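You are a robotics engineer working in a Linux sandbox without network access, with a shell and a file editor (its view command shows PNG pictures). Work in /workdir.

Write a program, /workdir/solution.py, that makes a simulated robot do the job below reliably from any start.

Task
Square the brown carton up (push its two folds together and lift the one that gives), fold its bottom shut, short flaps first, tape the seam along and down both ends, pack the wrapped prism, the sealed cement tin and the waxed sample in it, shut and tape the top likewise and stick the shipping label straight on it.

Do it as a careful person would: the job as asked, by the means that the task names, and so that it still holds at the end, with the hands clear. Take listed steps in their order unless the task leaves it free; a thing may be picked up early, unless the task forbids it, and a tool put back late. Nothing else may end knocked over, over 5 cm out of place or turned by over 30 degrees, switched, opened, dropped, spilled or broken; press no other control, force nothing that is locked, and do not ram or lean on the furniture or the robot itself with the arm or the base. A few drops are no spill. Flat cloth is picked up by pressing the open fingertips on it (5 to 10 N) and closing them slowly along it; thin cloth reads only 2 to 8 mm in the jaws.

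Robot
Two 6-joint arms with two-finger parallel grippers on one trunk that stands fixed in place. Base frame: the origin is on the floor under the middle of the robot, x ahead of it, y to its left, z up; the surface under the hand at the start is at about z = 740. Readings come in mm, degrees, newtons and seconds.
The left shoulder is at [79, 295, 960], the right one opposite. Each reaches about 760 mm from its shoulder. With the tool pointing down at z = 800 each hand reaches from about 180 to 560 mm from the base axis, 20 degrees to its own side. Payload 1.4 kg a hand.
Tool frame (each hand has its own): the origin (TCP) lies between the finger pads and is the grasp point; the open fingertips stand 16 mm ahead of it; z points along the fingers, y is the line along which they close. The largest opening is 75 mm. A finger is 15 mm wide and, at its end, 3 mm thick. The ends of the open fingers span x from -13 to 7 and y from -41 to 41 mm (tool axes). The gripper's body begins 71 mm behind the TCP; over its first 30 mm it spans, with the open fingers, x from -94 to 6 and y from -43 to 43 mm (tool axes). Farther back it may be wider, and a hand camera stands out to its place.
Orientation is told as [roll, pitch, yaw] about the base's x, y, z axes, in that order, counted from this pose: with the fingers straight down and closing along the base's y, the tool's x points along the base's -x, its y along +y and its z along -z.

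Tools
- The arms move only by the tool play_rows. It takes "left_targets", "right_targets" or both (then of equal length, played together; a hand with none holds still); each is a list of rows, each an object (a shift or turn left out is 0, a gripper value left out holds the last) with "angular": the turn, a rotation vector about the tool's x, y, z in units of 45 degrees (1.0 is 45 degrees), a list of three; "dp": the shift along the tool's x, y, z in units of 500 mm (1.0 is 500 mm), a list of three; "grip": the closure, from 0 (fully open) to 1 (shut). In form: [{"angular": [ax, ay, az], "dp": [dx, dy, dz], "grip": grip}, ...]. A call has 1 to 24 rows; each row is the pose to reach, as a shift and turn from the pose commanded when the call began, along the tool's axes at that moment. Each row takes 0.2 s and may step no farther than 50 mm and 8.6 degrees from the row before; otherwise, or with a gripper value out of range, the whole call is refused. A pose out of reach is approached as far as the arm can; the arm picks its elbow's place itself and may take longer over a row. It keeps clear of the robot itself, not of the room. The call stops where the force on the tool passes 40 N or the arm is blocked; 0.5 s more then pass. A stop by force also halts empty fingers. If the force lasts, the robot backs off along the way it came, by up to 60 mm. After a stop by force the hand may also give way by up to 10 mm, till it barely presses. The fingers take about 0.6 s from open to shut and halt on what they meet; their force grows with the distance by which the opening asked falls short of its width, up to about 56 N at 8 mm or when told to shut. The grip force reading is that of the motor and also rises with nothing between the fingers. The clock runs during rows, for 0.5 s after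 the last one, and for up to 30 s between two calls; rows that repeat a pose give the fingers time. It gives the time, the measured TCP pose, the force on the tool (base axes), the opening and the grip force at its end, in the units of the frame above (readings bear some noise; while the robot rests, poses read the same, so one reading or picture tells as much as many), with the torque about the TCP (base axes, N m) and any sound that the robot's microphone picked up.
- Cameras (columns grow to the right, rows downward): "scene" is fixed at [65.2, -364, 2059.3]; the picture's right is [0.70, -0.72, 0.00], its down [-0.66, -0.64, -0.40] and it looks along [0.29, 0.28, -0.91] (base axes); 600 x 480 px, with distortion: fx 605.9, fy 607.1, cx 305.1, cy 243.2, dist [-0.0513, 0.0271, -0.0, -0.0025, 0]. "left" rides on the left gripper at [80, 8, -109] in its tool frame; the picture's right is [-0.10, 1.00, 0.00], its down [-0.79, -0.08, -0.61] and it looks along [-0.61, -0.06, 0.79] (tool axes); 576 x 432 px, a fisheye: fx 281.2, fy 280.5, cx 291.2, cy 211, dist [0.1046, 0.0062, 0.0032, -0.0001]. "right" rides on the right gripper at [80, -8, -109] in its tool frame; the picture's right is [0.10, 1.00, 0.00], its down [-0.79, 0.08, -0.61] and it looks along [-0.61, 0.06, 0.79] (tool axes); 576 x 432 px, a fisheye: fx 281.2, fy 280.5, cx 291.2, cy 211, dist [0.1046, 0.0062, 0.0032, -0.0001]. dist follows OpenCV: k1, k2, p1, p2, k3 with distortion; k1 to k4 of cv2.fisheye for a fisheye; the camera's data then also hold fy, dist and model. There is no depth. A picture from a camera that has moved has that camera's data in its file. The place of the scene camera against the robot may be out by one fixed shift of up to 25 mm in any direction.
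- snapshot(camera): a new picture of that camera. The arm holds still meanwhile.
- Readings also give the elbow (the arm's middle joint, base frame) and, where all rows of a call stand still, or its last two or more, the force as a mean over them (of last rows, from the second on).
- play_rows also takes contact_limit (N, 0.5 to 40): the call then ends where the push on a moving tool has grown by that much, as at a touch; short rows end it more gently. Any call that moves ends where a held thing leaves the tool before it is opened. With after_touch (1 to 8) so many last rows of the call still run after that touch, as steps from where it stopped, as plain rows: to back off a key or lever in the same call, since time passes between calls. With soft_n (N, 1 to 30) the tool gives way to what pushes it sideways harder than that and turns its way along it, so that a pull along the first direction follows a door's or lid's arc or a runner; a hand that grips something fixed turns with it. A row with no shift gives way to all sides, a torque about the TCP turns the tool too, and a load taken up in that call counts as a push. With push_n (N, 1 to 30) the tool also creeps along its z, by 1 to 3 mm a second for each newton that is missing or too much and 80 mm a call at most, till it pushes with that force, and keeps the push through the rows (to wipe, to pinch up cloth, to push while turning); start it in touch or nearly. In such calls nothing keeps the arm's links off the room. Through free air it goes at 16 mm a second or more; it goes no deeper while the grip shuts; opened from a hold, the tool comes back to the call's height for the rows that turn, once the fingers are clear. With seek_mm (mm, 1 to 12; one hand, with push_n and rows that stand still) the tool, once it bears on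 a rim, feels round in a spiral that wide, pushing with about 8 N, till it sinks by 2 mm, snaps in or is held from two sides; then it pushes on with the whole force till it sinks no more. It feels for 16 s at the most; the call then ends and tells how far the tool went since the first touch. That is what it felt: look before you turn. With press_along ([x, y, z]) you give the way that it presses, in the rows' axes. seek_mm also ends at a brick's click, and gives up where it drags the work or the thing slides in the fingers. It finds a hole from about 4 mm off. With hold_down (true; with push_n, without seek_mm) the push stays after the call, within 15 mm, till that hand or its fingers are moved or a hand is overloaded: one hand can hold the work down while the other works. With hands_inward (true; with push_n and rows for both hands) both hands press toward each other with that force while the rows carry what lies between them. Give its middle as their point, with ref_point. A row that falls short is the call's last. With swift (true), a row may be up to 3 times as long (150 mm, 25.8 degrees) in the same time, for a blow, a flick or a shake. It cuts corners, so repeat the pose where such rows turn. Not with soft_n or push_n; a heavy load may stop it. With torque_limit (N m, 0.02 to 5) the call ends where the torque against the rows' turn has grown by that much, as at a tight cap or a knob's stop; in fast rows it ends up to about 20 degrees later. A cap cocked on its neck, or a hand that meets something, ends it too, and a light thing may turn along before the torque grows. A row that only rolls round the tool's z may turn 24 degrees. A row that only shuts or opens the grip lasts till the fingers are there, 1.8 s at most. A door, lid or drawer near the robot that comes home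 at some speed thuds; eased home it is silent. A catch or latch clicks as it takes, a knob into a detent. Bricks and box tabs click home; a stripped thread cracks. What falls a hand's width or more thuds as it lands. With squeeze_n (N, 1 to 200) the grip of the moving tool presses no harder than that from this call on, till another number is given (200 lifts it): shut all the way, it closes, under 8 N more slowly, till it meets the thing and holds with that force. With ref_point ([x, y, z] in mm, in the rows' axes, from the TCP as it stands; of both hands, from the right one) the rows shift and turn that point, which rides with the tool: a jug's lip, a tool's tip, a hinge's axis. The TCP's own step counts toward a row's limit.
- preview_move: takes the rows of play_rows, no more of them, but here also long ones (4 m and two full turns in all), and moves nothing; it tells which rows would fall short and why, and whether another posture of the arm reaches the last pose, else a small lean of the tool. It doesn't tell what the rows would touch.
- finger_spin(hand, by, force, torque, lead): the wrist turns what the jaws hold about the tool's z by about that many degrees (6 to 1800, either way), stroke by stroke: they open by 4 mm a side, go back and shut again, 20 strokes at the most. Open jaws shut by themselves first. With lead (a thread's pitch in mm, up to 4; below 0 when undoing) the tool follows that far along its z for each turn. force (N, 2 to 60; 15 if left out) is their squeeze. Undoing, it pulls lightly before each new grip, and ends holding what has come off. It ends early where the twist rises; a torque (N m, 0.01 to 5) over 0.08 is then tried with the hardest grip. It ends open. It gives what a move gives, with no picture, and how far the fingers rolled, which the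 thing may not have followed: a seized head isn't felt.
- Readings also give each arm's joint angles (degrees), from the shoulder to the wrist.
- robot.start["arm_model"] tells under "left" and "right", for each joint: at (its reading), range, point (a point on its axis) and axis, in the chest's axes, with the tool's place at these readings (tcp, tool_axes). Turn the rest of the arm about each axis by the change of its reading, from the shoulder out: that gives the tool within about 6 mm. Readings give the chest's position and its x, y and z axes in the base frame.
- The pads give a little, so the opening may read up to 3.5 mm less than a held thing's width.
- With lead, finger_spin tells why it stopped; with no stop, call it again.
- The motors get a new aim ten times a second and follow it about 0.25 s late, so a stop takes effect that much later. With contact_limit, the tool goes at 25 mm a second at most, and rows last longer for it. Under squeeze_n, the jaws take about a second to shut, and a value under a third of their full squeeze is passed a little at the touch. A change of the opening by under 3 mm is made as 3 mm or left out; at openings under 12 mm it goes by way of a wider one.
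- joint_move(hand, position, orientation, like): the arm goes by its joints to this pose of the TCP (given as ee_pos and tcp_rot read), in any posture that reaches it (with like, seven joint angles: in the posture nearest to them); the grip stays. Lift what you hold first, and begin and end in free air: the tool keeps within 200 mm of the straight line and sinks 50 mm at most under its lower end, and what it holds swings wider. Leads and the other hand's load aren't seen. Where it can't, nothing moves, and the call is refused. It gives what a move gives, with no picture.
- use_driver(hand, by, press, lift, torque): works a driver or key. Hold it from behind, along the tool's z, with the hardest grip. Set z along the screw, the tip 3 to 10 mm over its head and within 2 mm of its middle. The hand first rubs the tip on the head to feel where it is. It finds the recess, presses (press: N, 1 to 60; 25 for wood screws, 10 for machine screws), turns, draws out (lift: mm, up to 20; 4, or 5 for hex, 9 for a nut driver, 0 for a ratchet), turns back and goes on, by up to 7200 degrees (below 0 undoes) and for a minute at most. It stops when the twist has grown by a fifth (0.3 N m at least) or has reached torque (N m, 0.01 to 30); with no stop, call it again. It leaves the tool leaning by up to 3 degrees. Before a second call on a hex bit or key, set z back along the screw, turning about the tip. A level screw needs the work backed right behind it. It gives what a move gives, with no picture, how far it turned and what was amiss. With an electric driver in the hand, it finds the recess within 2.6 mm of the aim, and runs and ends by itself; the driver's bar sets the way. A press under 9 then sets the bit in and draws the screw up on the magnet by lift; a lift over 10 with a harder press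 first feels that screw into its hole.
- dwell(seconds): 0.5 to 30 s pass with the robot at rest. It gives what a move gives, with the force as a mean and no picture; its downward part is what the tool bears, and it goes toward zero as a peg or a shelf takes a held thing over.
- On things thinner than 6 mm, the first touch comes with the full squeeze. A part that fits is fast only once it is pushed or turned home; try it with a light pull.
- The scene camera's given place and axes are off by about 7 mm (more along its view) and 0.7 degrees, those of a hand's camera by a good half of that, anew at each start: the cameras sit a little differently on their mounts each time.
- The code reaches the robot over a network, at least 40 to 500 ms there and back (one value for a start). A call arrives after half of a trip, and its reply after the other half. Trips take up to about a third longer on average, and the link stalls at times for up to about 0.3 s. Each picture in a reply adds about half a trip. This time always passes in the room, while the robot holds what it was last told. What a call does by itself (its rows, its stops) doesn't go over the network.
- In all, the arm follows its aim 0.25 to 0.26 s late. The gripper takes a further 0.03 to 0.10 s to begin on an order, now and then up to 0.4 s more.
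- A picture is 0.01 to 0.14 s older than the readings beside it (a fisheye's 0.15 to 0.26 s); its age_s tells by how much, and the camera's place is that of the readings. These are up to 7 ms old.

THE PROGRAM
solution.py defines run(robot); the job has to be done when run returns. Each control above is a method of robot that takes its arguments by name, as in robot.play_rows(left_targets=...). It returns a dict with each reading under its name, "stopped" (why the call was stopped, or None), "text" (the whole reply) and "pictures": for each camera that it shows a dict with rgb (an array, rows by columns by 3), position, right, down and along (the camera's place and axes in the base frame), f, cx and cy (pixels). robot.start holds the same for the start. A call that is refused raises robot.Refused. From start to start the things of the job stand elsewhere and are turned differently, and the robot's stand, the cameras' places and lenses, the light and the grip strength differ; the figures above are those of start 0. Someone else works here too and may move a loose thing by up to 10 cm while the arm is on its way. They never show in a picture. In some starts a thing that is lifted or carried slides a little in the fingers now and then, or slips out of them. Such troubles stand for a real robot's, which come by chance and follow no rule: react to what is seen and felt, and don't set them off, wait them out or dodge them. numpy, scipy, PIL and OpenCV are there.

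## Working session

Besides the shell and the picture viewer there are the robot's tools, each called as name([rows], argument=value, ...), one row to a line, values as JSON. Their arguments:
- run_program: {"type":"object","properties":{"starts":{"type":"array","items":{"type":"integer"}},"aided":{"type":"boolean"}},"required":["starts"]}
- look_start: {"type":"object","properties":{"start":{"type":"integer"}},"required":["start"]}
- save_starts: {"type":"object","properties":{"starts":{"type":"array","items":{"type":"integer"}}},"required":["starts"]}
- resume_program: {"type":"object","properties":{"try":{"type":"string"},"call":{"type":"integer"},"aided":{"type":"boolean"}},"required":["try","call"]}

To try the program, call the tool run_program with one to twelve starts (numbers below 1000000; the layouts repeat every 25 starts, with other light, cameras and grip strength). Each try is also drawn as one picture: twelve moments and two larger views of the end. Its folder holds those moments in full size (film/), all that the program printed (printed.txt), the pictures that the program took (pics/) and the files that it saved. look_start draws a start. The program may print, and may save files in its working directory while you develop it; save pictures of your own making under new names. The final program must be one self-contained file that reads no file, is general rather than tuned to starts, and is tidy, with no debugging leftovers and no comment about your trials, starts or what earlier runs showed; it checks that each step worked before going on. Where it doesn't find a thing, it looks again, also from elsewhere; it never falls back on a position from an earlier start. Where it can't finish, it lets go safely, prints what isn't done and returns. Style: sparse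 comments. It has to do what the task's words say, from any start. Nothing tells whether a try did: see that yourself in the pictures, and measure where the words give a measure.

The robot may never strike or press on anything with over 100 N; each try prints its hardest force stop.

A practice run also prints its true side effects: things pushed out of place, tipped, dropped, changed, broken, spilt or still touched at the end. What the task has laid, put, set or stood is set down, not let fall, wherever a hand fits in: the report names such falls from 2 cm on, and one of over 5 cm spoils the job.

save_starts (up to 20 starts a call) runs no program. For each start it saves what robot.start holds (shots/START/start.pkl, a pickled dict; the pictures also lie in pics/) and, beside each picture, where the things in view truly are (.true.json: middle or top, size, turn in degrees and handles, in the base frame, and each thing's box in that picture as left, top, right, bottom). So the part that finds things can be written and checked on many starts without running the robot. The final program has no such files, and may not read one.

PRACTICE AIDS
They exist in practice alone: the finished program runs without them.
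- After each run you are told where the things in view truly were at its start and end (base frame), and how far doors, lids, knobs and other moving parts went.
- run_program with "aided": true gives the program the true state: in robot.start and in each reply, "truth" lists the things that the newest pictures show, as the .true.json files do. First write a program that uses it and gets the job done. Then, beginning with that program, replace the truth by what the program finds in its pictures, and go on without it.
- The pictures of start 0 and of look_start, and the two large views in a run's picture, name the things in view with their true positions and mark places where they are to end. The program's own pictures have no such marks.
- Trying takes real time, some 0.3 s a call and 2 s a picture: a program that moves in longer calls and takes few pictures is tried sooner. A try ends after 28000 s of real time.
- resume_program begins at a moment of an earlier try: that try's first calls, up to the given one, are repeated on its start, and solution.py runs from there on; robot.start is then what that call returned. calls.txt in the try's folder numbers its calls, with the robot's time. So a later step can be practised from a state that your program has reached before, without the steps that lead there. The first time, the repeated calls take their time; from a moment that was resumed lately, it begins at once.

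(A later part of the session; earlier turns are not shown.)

```bash
cd /workdir && cat src/40_rig.py src/45_choice.py
```

```text
class Trouble(Exception):
    pass


def require(condition, complaint):
    if not condition:
        raise Trouble(complaint)


# Per joint: how far friction holds it behind its command, its droop, its play (degrees), its stiffness (N m / rad).
FRICTION = vec(0.38, 1.05, 0.95, 1.28, 1.12, 0.87)
DROOP = vec(0, 0.22, 0.2, 0.05, 0, 0)
PLAY = vec(0.17, 0.06, 0.03, 0.05, 0.08, 0.08)
STIFFNESS = vec(80, 80, 80, 10, 10, 10)
USUAL_POSTURE = vec(5, 15, 95, 70, 90, 0)
TRUNK = [Box(pose(), (-200, -400, 0), (124, 400, 900)), Box(pose(), (-200, -400, 790), (167, 400, 878)), Drum((-20, 0), 60, 1700)]
PARK = {"left": pose((300, 400, 1000), rz(-40) @ DOWN_AXES), "right": pose((290, -430, 1000), rz(20) @ DOWN_AXES)}
TABLE_TOP = Box(pose(), (0, -2000, 0), (2000, 2000, TABLE))
NOTHING = np.zeros((0, 4))


def friction(q):
    return FRICTION + vec(0, 0.9 * sind(q[1]), 0, 0, 0, 0)


def between(A, B, mm=30.0, deg=5.0):
    d, a = gap(A, B)
    n = max(1, math.ceil(max(d / mm, a / deg)))
    return [blend(A, B, (k + 1) / n) for k in range(n)]


def through(poses, mm=30.0, deg=5.0):
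    return [T for A, B in zip(poses, poses[1:]) for T in between(A, B, mm, deg)]


class Arm:
    """State of one arm. Poses are true ones; `error` (joint offsets, base, camera mount) maps readings to them."""

    def __init__(self, hand, reply):
        self.hand = hand
        self.set_error(np.zeros(18))
        self.lean = np.zeros(6)
        self.read(reply)
        self.command = self.q.copy()
        self.aim = self.q.copy()
        self.sure = False
        self.hold(None)

    def hold(self, thing, grasp=None):
        """Notes what is in the jaws and, if the hand bears it, the hand's pose in that thing's frame."""
        self.held, self.grasp = thing, grasp
        self.load = NOTHING if grasp is None else moved(inv(grasp), thing.balls)

    def set_error(self, error):
        self.error = error
        base = arm_base(self.hand)
        self.drift = (fk(self.hand, USUAL_POSTURE + error[:6]) - fk(self.hand, USUAL_POSTURE))[:3, 3]
        self.base = pose(base - self.drift + error[6:9], rotvec(error[9:12])) @ pose(-base)
        self.unbase = inv(self.base)
        self.mount = pose(error[12:15], rotvec(error[15:18]))

    def read(self, reply):
        h = self.hand
        self.told = read_pose(reply, h)
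        self.q = read_joints(reply, h)
        finer = ik(h, self.told)[0]
        if np.abs(finer - self.q).max() < 0.4:
            self.q = finer
        self.force = np.array(reply.get(h + "_mean force", reply[h + "_force"]), float)
        self.moment = np.array(reply[h + "_moment"], float)
        self.opening = reply[h + "_opening"]

    def stray(self, q):
        """The readings allow for the drift that the joint offsets cause, but less and less as the arm stretches out."""
        half = max(0, q[2] - FORE_BEND) / 2
        yaw, lean = SIDE[self.hand] * q[0], q[1] + half
        outward = (self.drift[0] * cosd(yaw) + self.drift[1] * sind(yaw)) * sind(lean) + self.drift[2] * cosd(lean)
        return max(0, 1 - 38.7 * sind(half) / (abs(outward) + 1e-6))

    def at(self, q):
        return shifted(self.base @ fk(self.hand, q + self.error[:6]), self.drift * self.stray(q))

    def solve(self, T):
        stray = 0.0
        for _ in range(4):
            q, spare = ik(self.hand, self.unbase @ shifted(T, -self.drift * stray))
            q, before = q - self.error[:6], stray
            stray = self.stray(q)
            if abs(stray - before) < 0.03:
                break
        return q, min(spare if q[2] < 20 else 99, (q - JOINT_LOW).min(), (JOINT_HIGH - q).min())

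    @property
    def now(self):
        return self.at(self.q - PLAY * self.lean)

    @property
    def goal(self):
        return self.at(self.aim)

    @property
    def miss(self):
        return gap(self.now, self.goal)[0]

    def give(self, q):
        """How far (mm) the tool gives to a newton."""
        J = jacobian(self.hand, q)[:3]
        return 1000 * (J / STIFFNESS) @ J.T + 0.5 * np.eye(3)

    def force_for(self, shift):
        return np.linalg.solve(self.give(self.q), shift)

    def balls(self, q=None, opening=None):
        q = self.q if q is None else q
        tool = np.vstack([hand_balls(self.hand, round(self.opening if opening is None else opening)), self.load])
        links = arm_balls(self.hand, q + self.error[:6])
        outward = np.minimum(np.linalg.norm(links[:, :2] - arm_base(self.hand)[:2], axis=1, keepdims=True) / 400, 1)
        return np.vstack([moved(self.at(q), tool), links + (moved(self.base, links) - links) * outward])

    def bulk(self, q=None, opening=None):
        """A coarse cover, as an obstacle for the other arm."""
        q = self.q if q is None else q
        half = (self.opening if opening is None else opening) / 2
        fingers = np.array([(x, s * (half + y), z, r) for s in (-1, 1) for x, y, z, r in
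                            ((-4, 0, 4, 13), (-10, 4, -20, 19), (-12, 12, -50, 27), (-50, 8, -55, 27))])
        rest = self.balls(q, opening)
        return Balls(np.vstack([moved(self.at(q), fingers), rest[rest[:, 3] > 0]]))


class Rig:
    def __init__(self, robot):
        self.robot = robot
        self.arm = {h: Arm(h, robot.start) for h in HANDS}
        self.scene_error = pose()
        self.rng = np.random.default_rng(0)
        self.heard = []
        self.tints = {}

    def call(self, name, **args):
        reply = getattr(self.robot, name)(**args)
        dev_reply(self, name, reply)  # dev
        for line in re.findall(r"heard: (.*)", reply["text"]):
            self.heard += line.split(", ")
        if "left_ee_pos" in reply:
            for arm in self.arm.values():
                arm.read(reply)
        return reply

    def other(self, hand):
        return self.arm["left" if hand == "right" else "right"]

    def look(self, camera):
        view = View(self.call("snapshot", camera=camera)["pictures"][camera])
        view.camera = camera
        view.joints = {h: a.q - PLAY * a.lean for h, a in self.arm.items()}
        view.openings = {h: a.opening for h, a in self.arm.items()}  # dev
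        if camera in HANDS:
            view.mount = inv(self.arm[camera].told) @ view.told
        self.aim_view(view)
        view.hide(np.vstack([arm.bulk().balls for arm in self.arm.values()]))
        view.tints = self.tints
        dev_view(self, view)  # dev
        return view

    def aim_view(self, view):
        if view.camera in HANDS:
            arm = self.arm[view.camera]
            view.T = arm.at(view.joints[view.camera]) @ view.mount @ arm.mount
        else:
            view.T = view.told @ self.scene_error

    def resync(self, hand):
        """Makes the commanded pose known again; needs free air."""
        arm = self.arm[hand]
        if arm.sure:
            return
        q = np.clip(arm.q, JOINT_LOW + 1, JOINT_HIGH - 1)
        T = fk(hand, q)
        try:
            self.call("joint_move", hand=hand, position=T[:3, 3].tolist(),
                      orientation=told_angles(T[:3, :3]).tolist(), like=np.insert(q, 2, 0).tolist())
        except self.robot.Refused as why:
            log("resync refused", why); DEV["n"] += 1  # dev
            return
        arm.command, arm.aim, arm.lean, arm.sure = q, arm.q.copy(), np.zeros(6), True

    def commands(self, arm, joints, pushes, lean):
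        """Commands that lead the joints by their friction and by the give under load."""
        out, last = [], arm.aim
        for q, push in zip(joints, pushes):
            lean = np.clip(lean + (q - last) / 0.15, -1, 1)
            last = q
            wrench = np.zeros(6)
            wrench[:len(push)] = push
            if arm.grasp is not None:
                lever = fk(arm.hand, q)[:3, :3] @ apply(inv(arm.grasp), arm.held.middle) / 1000
                wrench += arm.held.weight * np.r_[UP, np.cross(lever, UP)]
            give = np.degrees(jacobian(arm.hand, q).T @ wrench / STIFFNESS) if wrench.any() else 0.0
            out.append((np.clip(q + lean * friction(q) - DROOP + give, JOINT_LOW + 0.5, JOINT_HIGH - 0.5), q, lean))
        return out

    def run(self, paths, opening=None, push=None, rest=1):
        """Plays poses (or joint angles) for one or both hands, leading them so that they push with the given wrenches."""
        count = max(len(p) for p in paths.values()) + rest

        def padded(items):
            return list(items) + [items[-1]] * (count - len(items))

        plans, grips = {}, {}
        for h, path in paths.items():
            arm = self.arm[h]
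            joints = [np.clip(p if np.ndim(p) == 1 else arm.solve(p)[0], JOINT_LOW, JOINT_HIGH) for p in path]
            dev_reach(arm, path)  # dev
            force = (push or {}).get(h, np.zeros(3))
            plans[h] = self.commands(arm, padded(joints), padded(force if isinstance(force, list) else [force]), arm.lean)
            value = (opening or {}).get(h)
            grips[h] = padded(value if isinstance(value, list) else [value])
        steps, last = [], {h: self.arm[h].command for h in paths}
        for k in range(count):
            gaps = [gap(fk(h, last[h]), fk(h, plans[h][k][0])) for h in paths]
            n = max(1, math.ceil(max(max(d / 46, a / 7.9) for d, a in gaps)))
            for i in range(1, n + 1):
                steps.append({h: (last[h] + (plans[h][k][0] - last[h]) * i / n, *plans[h][k][1:], grips[h][k])
                              for h in paths})
            last = {h: plans[h][k][0] for h in paths}
        size = math.ceil(len(steps) / math.ceil(len(steps) / 24))
        size = DEV.get("chunk") or size  # dev
        while steps:
            stopped, done = self.play(steps[:size])
            if DEV.get("chunk"): DEV["trace"](self)  # dev
            if stopped and ("left the tool" not in stopped or any(self.arm[h].held for h in paths)):
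                raise Trouble(stopped)
            steps = steps[done:]

    def play(self, steps):
        args = {}
        for h in steps[0]:
            origin, rows = inv(fk(h, self.arm[h].command)), []
            for step in steps:
                D = origin @ fk(h, step[h][0])
                rows.append({"dp": (D[:3, 3] / 500).tolist(), "angular": (rotlog(D[:3, :3]) / 45).tolist()})
                if step[h][3] is not None:
                    rows[-1]["grip"] = float(np.clip(1 - step[h][3] / 75, 0, 1))
            args[h + "_targets"] = rows
        reply = self.call("play_rows", **args)
        row = re.search(r"in row (\d+)", reply["stopped"] or "")
        for h in steps[0]:
            arm = self.arm[h]
            if reply["stopped"]:
                track = [arm.command] + [step[h][0] for step in steps]
                track = [a + (b - a) * t for a, b in zip(track, track[1:]) for t in np.linspace(0, 1, 9)]
                arm.sure = "now the measured one" in reply["text"]
                arm.command = arm.q.copy() if arm.sure else min(track, key=lambda q: norm(fk(h, q)[:3, 3] - arm.told[:3, 3]))
                arm.aim, arm.lean = arm.q.copy(), np.zeros(6)
            else:
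                arm.command, arm.aim, arm.lean = steps[-1][h][:3]
        dev_moved(self, list(steps[0]), reply)  # dev
        return reply["stopped"], max(1, int(row[1]) - 1) if row else len(steps)

    def go(self, hand, *poses, mm=30.0, deg=5.0, opening=None, push=np.zeros(3), rest=1):
        self.run({hand: through([self.arm[hand].goal, *poses], mm, deg)}, {hand: opening}, {hand: push}, rest)

    def go_both(self, left, right, mm=30.0, deg=5.0, **options):
        ends = {"left": left, "right": right}
        n = max(len(between(self.arm[h].goal, ends[h], mm, deg)) for h in HANDS)
        self.run({h: [blend(self.arm[h].goal, ends[h], (k + 1) / n) for k in range(n)] for h in HANDS}, **options)

    def follow(self, paths, push, most, rows=3, opening=None):
        """Plays paths against a load, adding up to `most` newtons to the expected push where a hand falls behind."""
        extra = {h: np.zeros(3) for h in paths}
        for k in range(0, max(map(len, paths.values())), rows):
            self.run({h: path[k:k + rows] for h, path in paths.items()}, {h: opening and opening[k:k + rows] for h in paths},
                     {h: [force + extra[h] for force in push[h][k:k + rows]] for h in paths}, rest=0)
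            for h in paths:
                extra[h] = limited(extra[h] + 0.7 * self.arm[h].force_for((self.arm[h].goal - self.arm[h].now)[:3, 3]), most)
            if opening: log("   follow", ints((self.arm[h].now - self.arm[h].goal)[:3, 3] @ self.carton.T[:3, :3]), extra[h] @ self.carton.T[:3, :3])  # dev

    def trim(self, *hands, within=3.5, tries=2):
        """Nudges the joints that friction has left off their aim."""
        for _ in range(tries):
            step = {}
            for arm in (self.arm[h] for h in hands):
                if arm.miss > within:
                    miss, lead = arm.aim - arm.q + PLAY * arm.lean, arm.command - arm.q
                    way, off = np.sign(miss), np.abs(miss) > np.where(miss * arm.lean > 0, 0.1, 0.35)
                    command = arm.q + miss + way * np.maximum(way * lead, 0.85 * friction(arm.q) - way * DROOP)
                    step[arm.hand] = (np.where(off, command, arm.command), arm.aim, np.where(off, way, arm.lean), None)
            if not step:
                return
            self.play([{h: ((self.arm[h].command + row[0]) / 2, *row[1:]) for h, row in step.items()}, step, step])

    def grip(self, hand, opening):
        self.run({hand: [self.arm[hand].aim]}, {hand: opening}, rest=2)

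    def plan(self, hand, end, things, margin=20.0, opening=None):
        """A way for the joints from the present aim to `end` that keeps clear of the things."""
        arm = self.arm[hand]
        things = list(things) + TRUNK + [TABLE_TOP, self.other(hand).bulk()]
        ends = [arm.aim, end]

        def rooms(q):
            balls = arm.balls(q, opening)
            return np.array([room(balls, [t]) for t in things])

        tips = [arm.at(q) for q in ends]
        slack = [np.minimum(rooms(q) - 1.5, margin) for q in ends]

        def free(q):
            T = arm.at(q)
            need = np.full(len(things), margin)
            for tip, near in zip(tips, slack):
                need = np.minimum(need, near + 0.25 * norm(T[:3, 3] - tip[:3, 3]))
            return self.unfolded(hand, q) and (rooms(q) >= need).all()

        def clear(a, b):
            n = math.ceil(reach_of(b - a) / 14)
            order = sorted(range(1, n + 1), key=lambda k: -(k & -k))
            return all(free(a + (b - a) * k / n) for k in order)

        if clear(*ends):
            return ends
        trees = [[(ends[0], None)], [(ends[1], None)]]
        low = np.maximum(np.minimum(*ends) - vec(30, 45, 40, 45, 35, 35), JOINT_LOW + 3)
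        high = np.minimum(np.maximum(*ends) + vec(25, 15, 35, 35, 35, 35), JOINT_HIGH - 3)

        def grow(tree, target, limit):
            node = min(tree, key=lambda n: reach_of(n[0] - target))
            for _ in range(limit):
                far = reach_of(target - node[0])
                q = target if far < 60 else node[0] + (target - node[0]) * 60 / far
                if not clear(node[0], q):
                    break
                node = (q, node)
                tree.append(node)
                if far < 60:
                    return node, True
            return node, False

        for turn in range(900):
            side = turn % 2
            target = self.rng.uniform(low, high)
            if turn < 8:
                T = tips[side]
                target, spare = arm.solve(shifted(T, [UP * 90, -T[:3, 2] * 90, UP * 160, UP * 70 - T[:3, 2] * 110][turn // 2]))
                if spare < 1:
                    continue
            a, _ = grow(trees[side], target, 4)
            b, met = grow(trees[1 - side], a[0], 40)
            if met:
                break
        else:
            return None
        halves = []
        for node in ((a, b) if side == 0 else (b, a)):
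            halves.append([])
            while node is not None:
                halves[-1].append(node[0])
                node = node[1]
        way = halves[0][::-1] + halves[1][1:]
        for _ in range(40):
            i, j = sorted(self.rng.integers(0, len(way), 2))
            if j > i + 1 and clear(way[i], way[j]):
                way[i + 1:j] = []
        return way

    @staticmethod
    def unfolded(hand, q):
        """Whether the hand and its camera stay clear of their own arm."""
        shoulder, elbow, pitch, _, T = arm_chain(hand, q)
        links = np.array([a + (b - a) * t for a, b in ((shoulder - UP * 60, elbow), (elbow, pitch)) for t in (0, 0.2, 0.4, 0.6, 0.8)])
        ends = apply(T, [CAMERA_AT[hand], TIP])
        return np.linalg.norm(links[:, None] - ends, axis=-1).min() > 105

    def travel(self, hand, target, things, margin=20.0, opening=None, speed=1.0, rest=1):
        arm = self.arm[hand]
        end = target if np.ndim(target) == 1 else arm.solve(target)[0]
        widest = max(arm.opening, opening or 0)
        way = self.plan(hand, end, things, margin, widest) or self.plan(hand, end, things, margin / 3, widest)
        require(way, f"no free way for the {hand} hand")
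        path = []
        for a, b in zip(way, way[1:]):
            d, turn = np.sum([gap(fk(hand, a + (b - a) * t), fk(hand, a + (b - a) * (t + 0.25))) for t in (0, 0.25, 0.5, 0.75)], 0)
            n = max(1, math.ceil(max(d / 40, turn / 7, np.abs(b - a).max() / 8) / speed))
            path += [a + (b - a) * (k + 1) / n for k in range(n)] + [b]
        self.run({hand: path[:-1]}, {hand: opening}, rest=rest)


def reach_of(dq):
    """Roughly how far (mm) a change of the joints moves the hand."""
    return norm(dq * vec(9, 9, 7, 4.5, 3.3, 2.2))


NO_PLAN = (math.inf, None)


def cheapest(plans):
    return min([NO_PLAN, *plans], key=lambda plan: plan[0])


def strain(q, spare):
    """How awkward a posture is: near a limit, stretched out, or with the wrist's axes in line."""
    return max(0, 10 - spare) ** 2 / 4 + max(0, 62 - q[2]) ** 2 / 40 + max(0, abs(q[4] - 90) - 58) ** 2 / 20


def rank(rig, hand, options, things, opening, count=1, clear=15.0, least=2.0):
    """The best of the options (cost, poses, value). A pose may come with things of its own, which it may touch."""
    arm, ranked = rig.arm[hand], []
    for cost, poses, value in options:
        joints, steps, worst = [], [], 0.0
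        for step in poses:
            steps.append(step if isinstance(step, tuple) else (step, []))
            q, spare = arm.solve(steps[-1][0])
            if spare < 2 or (joints and np.abs(q - joints[-1]).max() > 75):
                break
            joints.append(q)
            worst = max(worst, strain(q, spare))
        else:
            ranked.append((cost + worst, len(ranked), joints, steps, value))
    best = []
    for cost, _, joints, steps, value in sorted(ranked):
        if len(best) == count and cost >= best[-1][0]:
            break
        tight = clear
        for q, (T, touched) in zip(joints, steps):
            balls = arm.balls(q, opening)
            relief = np.maximum(0, clear + 2 - 0.13 * np.linalg.norm((balls[:, :3] - apply(T, TIP)) @ T[:3, ::2], axis=1))
            tight = min(tight, room(balls, list(things) + TRUNK), room(balls - np.outer(relief, (0, 0, 0, 1)), touched + [TABLE_TOP]))
            if tight < least or not rig.unfolded(hand, q):
                break
        else:
            best = sorted(best + [(cost + (clear - tight) ** 2 / 4, value, joints)], key=lambda b: b[0])[:count]
    return best


def choose(rig, hand, options, things, opening, **margins):
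    return (rank(rig, hand, options, things, opening, **margins) or [NO_PLAN])[0][:2]


def choose_pair(rig, options, things, openings=(0, 0)):
    """The best options for both hands at once: they have to keep clear of each other, too."""
    found, best = [], NO_PLAN
    for h, opening in zip(HANDS, openings):
        found.append([(cost, value, [rig.arm[h].bulk(q, opening) for q in joints])
                      for cost, value, joints in rank(rig, h, options(h), things, opening, 8)])
        if not found[-1]:
            return best
    for a in found[0]:
        for b in found[1]:
            if a[0] + b[0] < best[0]:
                tight = min(room(one.balls, [other]) for one, other in zip(a[2], b[2]))
                cost = a[0] + b[0] + max(0, 25 - tight) ** 2 / 20
                if tight > 0 and cost < best[0]:
                    best = (cost, {"left": a[1], "right": b[1]})
    return best


def tip_on(point, R, toward, opening=0.0):
    """Pose whose fingertips' middle lies over `point`, their foremost corner in the plane there."""
    lead = np.abs(toward @ R[:, :2]) @ (8, opening / 2 + 3)
    return place(point - toward * lead, R, TIP)


def leaning(rng, direction, most, least=0.0):
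    """A random tool orientation within so many degrees of a direction."""
    slant = math.sqrt(rng.uniform(least ** 2, most ** 2))
    return axes(direction, x=(0.3, 0.5, 0.7)) @ rz(rng.uniform(0, 360)) @ ry(slant) @ rz(rng.uniform(0, 360))


def search(rng, cost, start, spread, tries):
    """A random descent on cost(x), which gives (cost, value)."""
    x, best = np.array(start, float), cost(np.array(start, float))
    for k in range(tries):
        y = x + rng.normal(0, spread) * (1 - 0.8 * k / tries) * (rng.random(len(x)) < 0.7)
        found = cost(y)
        if found[0] < best[0]:
            x, best = y, found
    return best
```

```bash
cd /workdir && cat src/48_things.py src/55_cell.py
```

```text
LENGTH, WIDTH, HEIGHT, FLAP, CARD = 220.0, 150.0, 101.0, 76.0, 3.5
HALF = vec(LENGTH / 2 + CARD, WIDTH / 2 + CARD, HEIGHT / 2)
RIM = HEIGHT / 2 + FLAP
LID = HEIGHT / 2 + CARD / 2
SIDES = [vec(1, 0, 0), vec(-1, 0, 0), vec(0, 1, 0), vec(0, -1, 0)]
OPEN, SHUT = (0, 0, 0, 0), (90, 90, 90, 90)


def on_table(x, y, yaw, height=0.0):
    return pose((x, y, TABLE + height), rz(yaw))


def heading(T):
    return atan2d(T[1, 0], T[0, 0])


def block(low, high):
    return np.array(list(itertools.product(*zip(low, high))), float)


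def cylinder(x, y, radius, low, high):
    return np.array([(x + radius * cosd(a), y + radius * sind(a), z) for a in range(0, 360, 15) for z in (low, high)])


def slab(section, half):
    return np.array([(x, y, z) for x, z in section for y in (-half, half)], float)


def flap_frame(B, end, side, angle):
    """A flap's pose: its origin in the middle of its crease, z along it to its edge, x out of its outer face."""
    out = UP * end
    at = side * (HALF - CARD / 2) + out * (HEIGHT / 2 - 0.5 - CARD * abs(side[0]))
    return B @ pose(at, axes(out * cosd(angle) - side * sind(angle), x=side * cosd(angle) + out * sind(angle)))


def flap_plates(B, end, angles=OPEN, thick=CARD):
    return [Box(flap_frame(B, end, side, angle), (-thick / 2, -half, 0), (thick / 2, half, FLAP))
            for side, angle, half in zip(SIDES, angles, (72, 72, 107, 107))]


def wall_plates(B):
    return [Box(B, side * (HALF - CARD) - HALF * (1 - abs(side)), side * HALF + HALF * (1 - abs(side))) for side in SIDES]


def carton_body(B, bottom=RIM, top=RIM):
    return Box(B, (-HALF[0], -HALF[1], -bottom), (HALF[0], HALF[1], top))


def grounded(B, bottom=RIM, top=RIM):
    """The carton's pose, raised or lowered till it touches the table."""
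    low = np.abs(B[2, :2]) @ HALF[:2] + max(B[2, 2] * bottom, -B[2, 2] * top)
    return pose((B[0, 3], B[1, 3], TABLE + low), B[:3, :3])


@functools.lru_cache(maxsize=None)
def wire(boxes):
    """Points along the edges of boxes, as balls."""
    ends = [(a, b) for box in boxes for a, b in itertools.combinations(block(*box), 2) if np.count_nonzero(a - b) == 1]
    return np.pad(np.vstack([np.linspace(a, b, 2 + int(norm(a - b) / 25)) for a, b in ends]), ((0, 0), (0, 1)))


class Thing:
    """Something on the table. `looks` gives its convex solids by colour, `hint` the colour to search for, `period` its symmetry."""

    T, loose, height, period, middle = None, True, 0, 360, vec(0, 0, 0)

    def at(self, x, y, yaw):
        return on_table(x, y, yaw, self.height)

    def body(self, T=None):
        return [Box(self.T if T is None else T, *box) for box in self.boxes]

    def distance(self, T, other):
        """How far from another thing it would be at the pose T."""
        return min(room(moved(T, wire(self.boxes)), other.body()), room(moved(other.T, wire(other.boxes)), self.body(T)))


class Blank(Thing):
    """The carton till it is square. Its origin lies under the middle of its lowest wall; the top flaps point along +y."""

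    name, hint, weight, middle = "carton", "card", 1.5, vec(75, 0, 0)

    def __init__(self):
        self.open_to(0)

    @staticmethod
    def solids(corner):
        if corner < 6:
            walls = [(-110, 0), (110, 0), (260, 5), (260, 13), (40, 13), (-110, 7)]
            short = [(-107, 0), (110, 0), (257, 6), (257, 13), (40, 12), (-107, 6)]
            return {"card": [slab(walls, HEIGHT / 2), slab(short, RIM - 4),
                             block((-107, -RIM, 0), (107, RIM, CARD)), block((43, -RIM, 9), (257, RIM, 13))]}
        x, rise = LENGTH / 2 + CARD * sind(corner), vec(WIDTH * cosd(corner), WIDTH * sind(corner) + 2 * CARD)
        folds = np.array([(-x, 0), (x, 0), (x, 0) + rise, (-x, 0) + rise])
        inner = folds + (rise / 2 - folds) * 0.04
        return {"card": [slab([folds[k - 1], folds[k], inner[k], inner[k - 1]], RIM - 4 * (1 - k % 2)) for k in range(4)]}

    def open_to(self, corner):
        self.corner, self.looks = corner, self.solids(corner)
        corners = np.vstack(self.looks["card"])
        self.boxes = ((tuple(corners.min(0)), tuple(corners.max(0))),)


class Carton(Thing):
    """The squared carton: x along it, z out of the end that is being worked on. `upper` holds that end's flap angles."""

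    name, hint, period = "carton", "card", 180

    def __init__(self, T, lower):
        self.T, self.lower, self.weight = T, lower, Blank.weight
        self.height = self.bottom = RIM if lower == OPEN else LID
        self.fold(OPEN)

    def solids(self, upper):
        plates = wall_plates(pose()) + flap_plates(pose(), 1, upper) + flap_plates(pose(), -1, self.lower)
        return {"card": [block(-p.half, p.half) @ p.R.T + p.mid for p in plates]}

    def fold(self, upper):
        self.upper, self.looks, self.top = upper, self.solids(upper), LID + (RIM - LID) * cosd(min(upper))
        self.boxes = (((-HALF[0], -HALF[1], -self.bottom), (HALF[0], HALF[1], self.top)),)


class Item(Thing):
    """A thing to be packed. Its pose is that of its middle."""

    height = 20

    def __init__(self, slot, name, colour, hint, length, width, weight):
        self.slot, self.name, self.hint, self.width, self.weight = slot, name, hint, width, weight
        self.period, reach = 180 * (length > width), (length - width) / 2
        self.boxes = (((-length / 2, -width / 2, -20), (length / 2, width / 2, 20)),)
        self.looks = {colour: [block(*self.boxes[0]) if self.period else cylinder(0, 0, width / 2, -20, 20)]}
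        self.balls = np.array([(x, 0, 0, width / 2) for x in np.linspace(-reach, reach, 1 + int(reach / 10))])
        self.tilts, self.packed = (-8, 0, 8, 15) if self.period else (-40, -28, -14, 0, 8, 16, 28), False

    def body(self, T=None):
        T = self.T if T is None else T
        return super().body(T) if self.period else [Drum(T[:2, 3], self.width / 2, T[2, 3] + 20)]

    @staticmethod
    def grasp(tilt, turn=0.0, lean=0.0):
        return place((0, 0, 11), rz(turn) @ rx(lean) @ ry(-tilt) @ axes(-UP, x=(1, 0, 0)), (-3, 0, 5))

    def grasps(self, tilts=(20, 0, -20, -35, -50), leans=(0, -14, 14)):
        return [(abs(tilt) / 10 + abs(lean), self.grasp(tilt, turn, lean))
                for tilt in tilts for turn in range(0, 360, self.period or 20) for lean in (leans if self.period else [0])]


class Gun(Thing):
    """The tape gun. Its origin is in the handle, x points toward the roller, z up as it lies."""

    name, hint, height, width, weight, middle = "tape gun", "red", 29, 22, 4.2, vec(115, 15, 0)
    looks = {"red": [block((-59, -11, -16), (72, 11, 16)), cylinder(128, 26, 38, 24, 25)]}
    boxes = (((-60, -12, -29), (75, 12, 17)), ((72, -30, -29), (184, 82, 29)), ((180, -48, -29), (248, 10, 29)))
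    balls = np.array([(x, 0, 0, 19) for x in (-50, -20, 10, 40, 65)]
                     + [(128 + 30 * cosd(t), 26 + 30 * sind(t), 0, 33) for t in range(0, 360, 45)]
                     + [(x, y, z, 15) for x, y in ((236, -35), (215, -20), (190, -15)) for z in (-15, 15)], float)
    home = None

    @staticmethod
    def grasp(tilt):
        """The hold for taping, with the camera over the roll."""
        return pose((55, 0, -8), ry(-tilt) @ axes(-UP, x=(1, 0, 0)))

    @staticmethod
    def grasps():
        return [(tilt / 8, pose((18 - tilt / 2, 0, -4), ry(-tilt) @ axes(-UP, x=(-1, 0, 0)))) for tilt in (0, 15, 30, 40)]


class Feeder(Thing):
    """Its origin is the middle of the label, whose free end points along -y."""

    name, hint, height = "label feeder", "white", 75
    looks = {"white": [block((-38, -57, -0.2), (38, 57, 0))], "dark": [block((-60, -25, -75), (60, 85, -1))]}
    boxes = (((-60, -33, -75), (60, 85, 0)), ((-38, -57, -2), (38, -30, 1)))

    def empty(self):
        self.hint, self.looks, self.boxes = "dark", {"dark": self.looks["dark"]}, self.boxes[:1]


class Label(Thing):
    """The label once it is off the feeder. In the hand, its origin is the held end and it hangs along +y."""

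    name, hint, period, width, weight, grasp = "label", "paper", 180, 0.4, 0.0, None
    looks = {"paper": [block((-57, -38, -0.2), (57, 38, 0))]}
    balls = np.array([(0, 30, -5, 45), (0, 75, -35, 55)], float)


class Leaflet(Thing):
    name, hint = "leaflet", "white"
    looks = {"white": [np.array([(x, y, z) for x in (-210, 210) for y, z in ((-96, 2), (-94, 0), (51, 264), (53, 262))], float)]}
    boxes = (((-210, -97, 0), (210, 97, 90)), ((-210, -47, 0), (210, 97, 180)), ((-210, 3, 0), (210, 97, 265)))


class Cell(Rig):
    """The robot, and what it knows of the things before it."""

    def __init__(self, robot):
        super().__init__(robot)
        self.carton, self.leaflet, self.gun, self.feeder, self.label = Blank(), Leaflet(), Gun(), Feeder(), Label()
        self.items = [Item(0, "wrapped prism", "blue", "blue", 160, 40, 4.5), Item(1, "sealed cement tin", "warm", "yellow", 54, 54, 1.4),
                      Item(2, "waxed sample", "red", "red", 50, 50, 1.4)]
        self.table, self.guesses = None, []
        self.packer = self.tin_end = None
        self.setbacks = 0

    def dice(self):
        """Random numbers that repeat, so that a plan found once is found again, until something goes wrong."""
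        return np.random.default_rng(self.setbacks)

    def loose(self, *but):
        return [t for t in (self.carton, self.leaflet, self.gun, self.feeder, *self.items) if t.loose and t.T is not None and t not in but]

    def things(self, *but):
        return [body for thing in self.loose(*but) for body in thing.body()]

    def inland(self, point):
        """How far a point lies inside the table's edge."""
        return cv2.pointPolygonTest(self.table, (float(point[0]), float(point[1])), True)

    def park(self, *hands):
        away = [h for h in hands or HANDS if max(gap(self.arm[h].goal, PARK[h])) > 5]
        for h in sorted(away, key=lambda h: -self.arm[h].goal[2, 3]):
            self.travel(h, PARK[h], self.things(), opening=None if self.arm[h].held else 75)

    def overview(self):
        self.park()
        return [self.look(camera) for camera in ("scene", *HANDS)]

    def outlooks(self, views):
        """These views, then more and more from other places."""
        yield views
        for hand, x, y in (("left", 480, 150), ("right", 480, -500), ("right", 520, -200), ("left", 620, -50), ("left", 550, 350)):
            closer = self.peek(hand, (x, y, TABLE), vec(x - 150, y, TABLE + 380))
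            if closer:
                yield [self.look("scene")] + closer
                yield closer

    def peek(self, hand, target, eye):
        """The view, if there is one, of a hand's camera from near the eye."""
        self.park(self.other(hand).hand)
        things = self.things() + [LOW_THINGS]
        q = viewing_posture(self, hand, target, eye, things)
        if q is None:
            return []
        self.travel(hand, q, things, rest=2)
        return [self.look(hand)]

    def find(self, thing, views, *guesses):
        """Looks for a thing where it may be, then all over the table, then from elsewhere."""
        for views in self.outlooks(views):
            score, T = likeliest(track(thing, views, T) for T in (*guesses, thing.T) if T is not None)
            if score < 0.5:
                score, T = likeliest([(score, T), discover(thing, views, self.table, self.loose(thing))])
            dev_found(self, thing, score, T)  # dev
            if score > 0.42:
                thing.T = T
                return
        raise Trouble(f"the {thing.name} is not to be found")

    def follow_things(self, views, *but):
        """Takes note of the things that have been moved, and names them."""
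        names = []
        for thing in self.loose(*but):
            steep = [view for view in views if unit(view.T[:3, 3] - apply(thing.T, thing.middle))[2] > 0.6]
            if steep and shows(thing, steep, thing.T) > 0.35:
                score, T = track(thing, steep, thing.T)
                if score > 0.55 and not close(thing, T, 12 if thing is self.carton else 20, 7):
                    dev_found(self, thing, score, T, "MOVED")  # dev
                    thing.T = T
                    names.append(thing.name)
        return names

    def find_carton(self, views):
        """As it lies or in one of the guessed poses; till it is square, also how far it stands open."""
        carton = self.carton
        if isinstance(carton, Blank) and carton.T is not None:
            carton.open_to(corner_of(carton, views))
        self.find(carton, views, *self.guesses)
        self.guesses = []
        if carton.T[2, 2] > 0.9 and abs(wrap(heading(carton.T) + 80)) > 90:
            carton.T = turned(carton.T, rz(180), apply(carton.T, carton.middle))

    def review(self):
        """Parks the hands and looks at everything again."""
        views = self.overview()
        self.find_carton(views)
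        self.follow_things(views, self.carton)
        return views

    def watch(self, *hands):
        """Before a hand closes in: makes sure that nothing has been moved while it was on its way."""
        names = self.follow_things([self.look(camera) for camera in ("scene", *hands)])
        require(not names, "found elsewhere than expected: " + ", ".join(names))

    def sight(self, hand, thing):
        """A thing's pose as the hand's own camera sees it, which leaves out the error of that arm."""
        views = [self.look("scene"), self.look(hand)]
        names = self.follow_things(views[:1])
        score, T = track(thing, views[1:], thing.T)
        dev_found(self, thing, score, T, "own")  # dev
        if score < 0.45:
            score, T = refine(thing, views, thing.T)
        require(not names and score > 0.35 and close(thing, T, 28, 12), f"the {(names + [thing.name])[0]} is not where it was")
        return T

    def calibrate(self):
        """Learns the errors of the arms and cameras from pictures of the flat carton."""
        for h in HANDS:
            self.resync(h)
        self.go_both(PARK["left"], PARK["right"], mm=40, opening=dict.fromkeys(HANDS, 75))
        views = self.overview()
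        self.tints.update({view.camera: table_tone([view]) for view in views})
        self.table = table_outline(views[:1], [])
        self.find(self.leaflet, views[:1])
        self.find_carton(views[:1])
        things, before = self.things() + [LOW_THINGS], self.carton.T
        for h in HANDS:
            for q in survey_postures(self, h, apply(before, self.carton.middle), things):
                self.travel(h, q, things, rest=2)
                views.append(self.look(h))
            self.travel(h, PARK[h], things)
        self.find(self.carton, [self.look("scene")])
        require(close(self.carton, before, 4, 2), "the carton has been moved")
        self.tints.update({h: table_tone([view for view in views if view.camera == h]) for h in HANDS})
        misfit = adjust(self, views, self.carton)
        log("misfit", round(misfit, 2))  # dev
        require(misfit < 1.5, "the pictures of the carton do not agree")
        self.table = table_outline(views, [apply(self.carton.T, [(x, 0, 0) for x in (-100, 250)])])

    def look_inside(self, item, views=()):
        """Takes note if the item is seen in the carton."""
        B = self.carton.T
        if isinstance(self.carton, Blank) or self.carton.lower == OPEN or B[2, 2] < 0.9:
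            return
        x, y = np.meshgrid(np.arange(-105, 106, 3), np.arange(-70, 71, 3))
        points = np.column_stack([x.ravel(), y.ravel(), np.zeros(x.size)])
        for hand in (None, *HANDS):
            for view in self.peek(hand, B[:3, 3], apply(B, (SIDE[hand] * 70, -20, 330))) if hand else views:
                eye, px = apply(inv(B), view.T[:3, 3]), view.project(apply(B, points))
                through_top = (np.abs(points + (eye - points) * RIM / eye[2])[:, :2] < HALF[:2]).all(1)
                log("   inside", item.name, hand, round(9 * view.sample(px, share(view, item.hint))[through_top].sum()))  # dev
                if 9 * view.sample(px, share(view, item.hint))[through_top].sum() > 200:
                    item.loose, item.packed = False, True
                    self.carton.weight += item.weight
                    return

    def survey(self):
        views = self.overview()
        self.find_carton(views)
        for thing in (self.leaflet, self.gun, self.feeder, *self.items[::-1]):
            if thing in self.items and thing in self.loose() and track(thing, views, thing.T)[0] < 0.5:
                self.look_inside(thing)
            if thing.loose:
                self.find(thing, views)
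        if self.gun.home is None:
            self.gun.home = self.gun.T
            self.packer = "left" if self.inland((450, 260)) > 45 else "right"
            self.tin_end = -SIDE[self.packer]


LOW_THINGS = Box(pose(), (0, -900, 0), (900, 900, TABLE + 60))


def close(thing, T, mm, degrees):
    shift, turn = gap(thing.T, T)
    return shift < mm and (turn < degrees or not thing.period)
```

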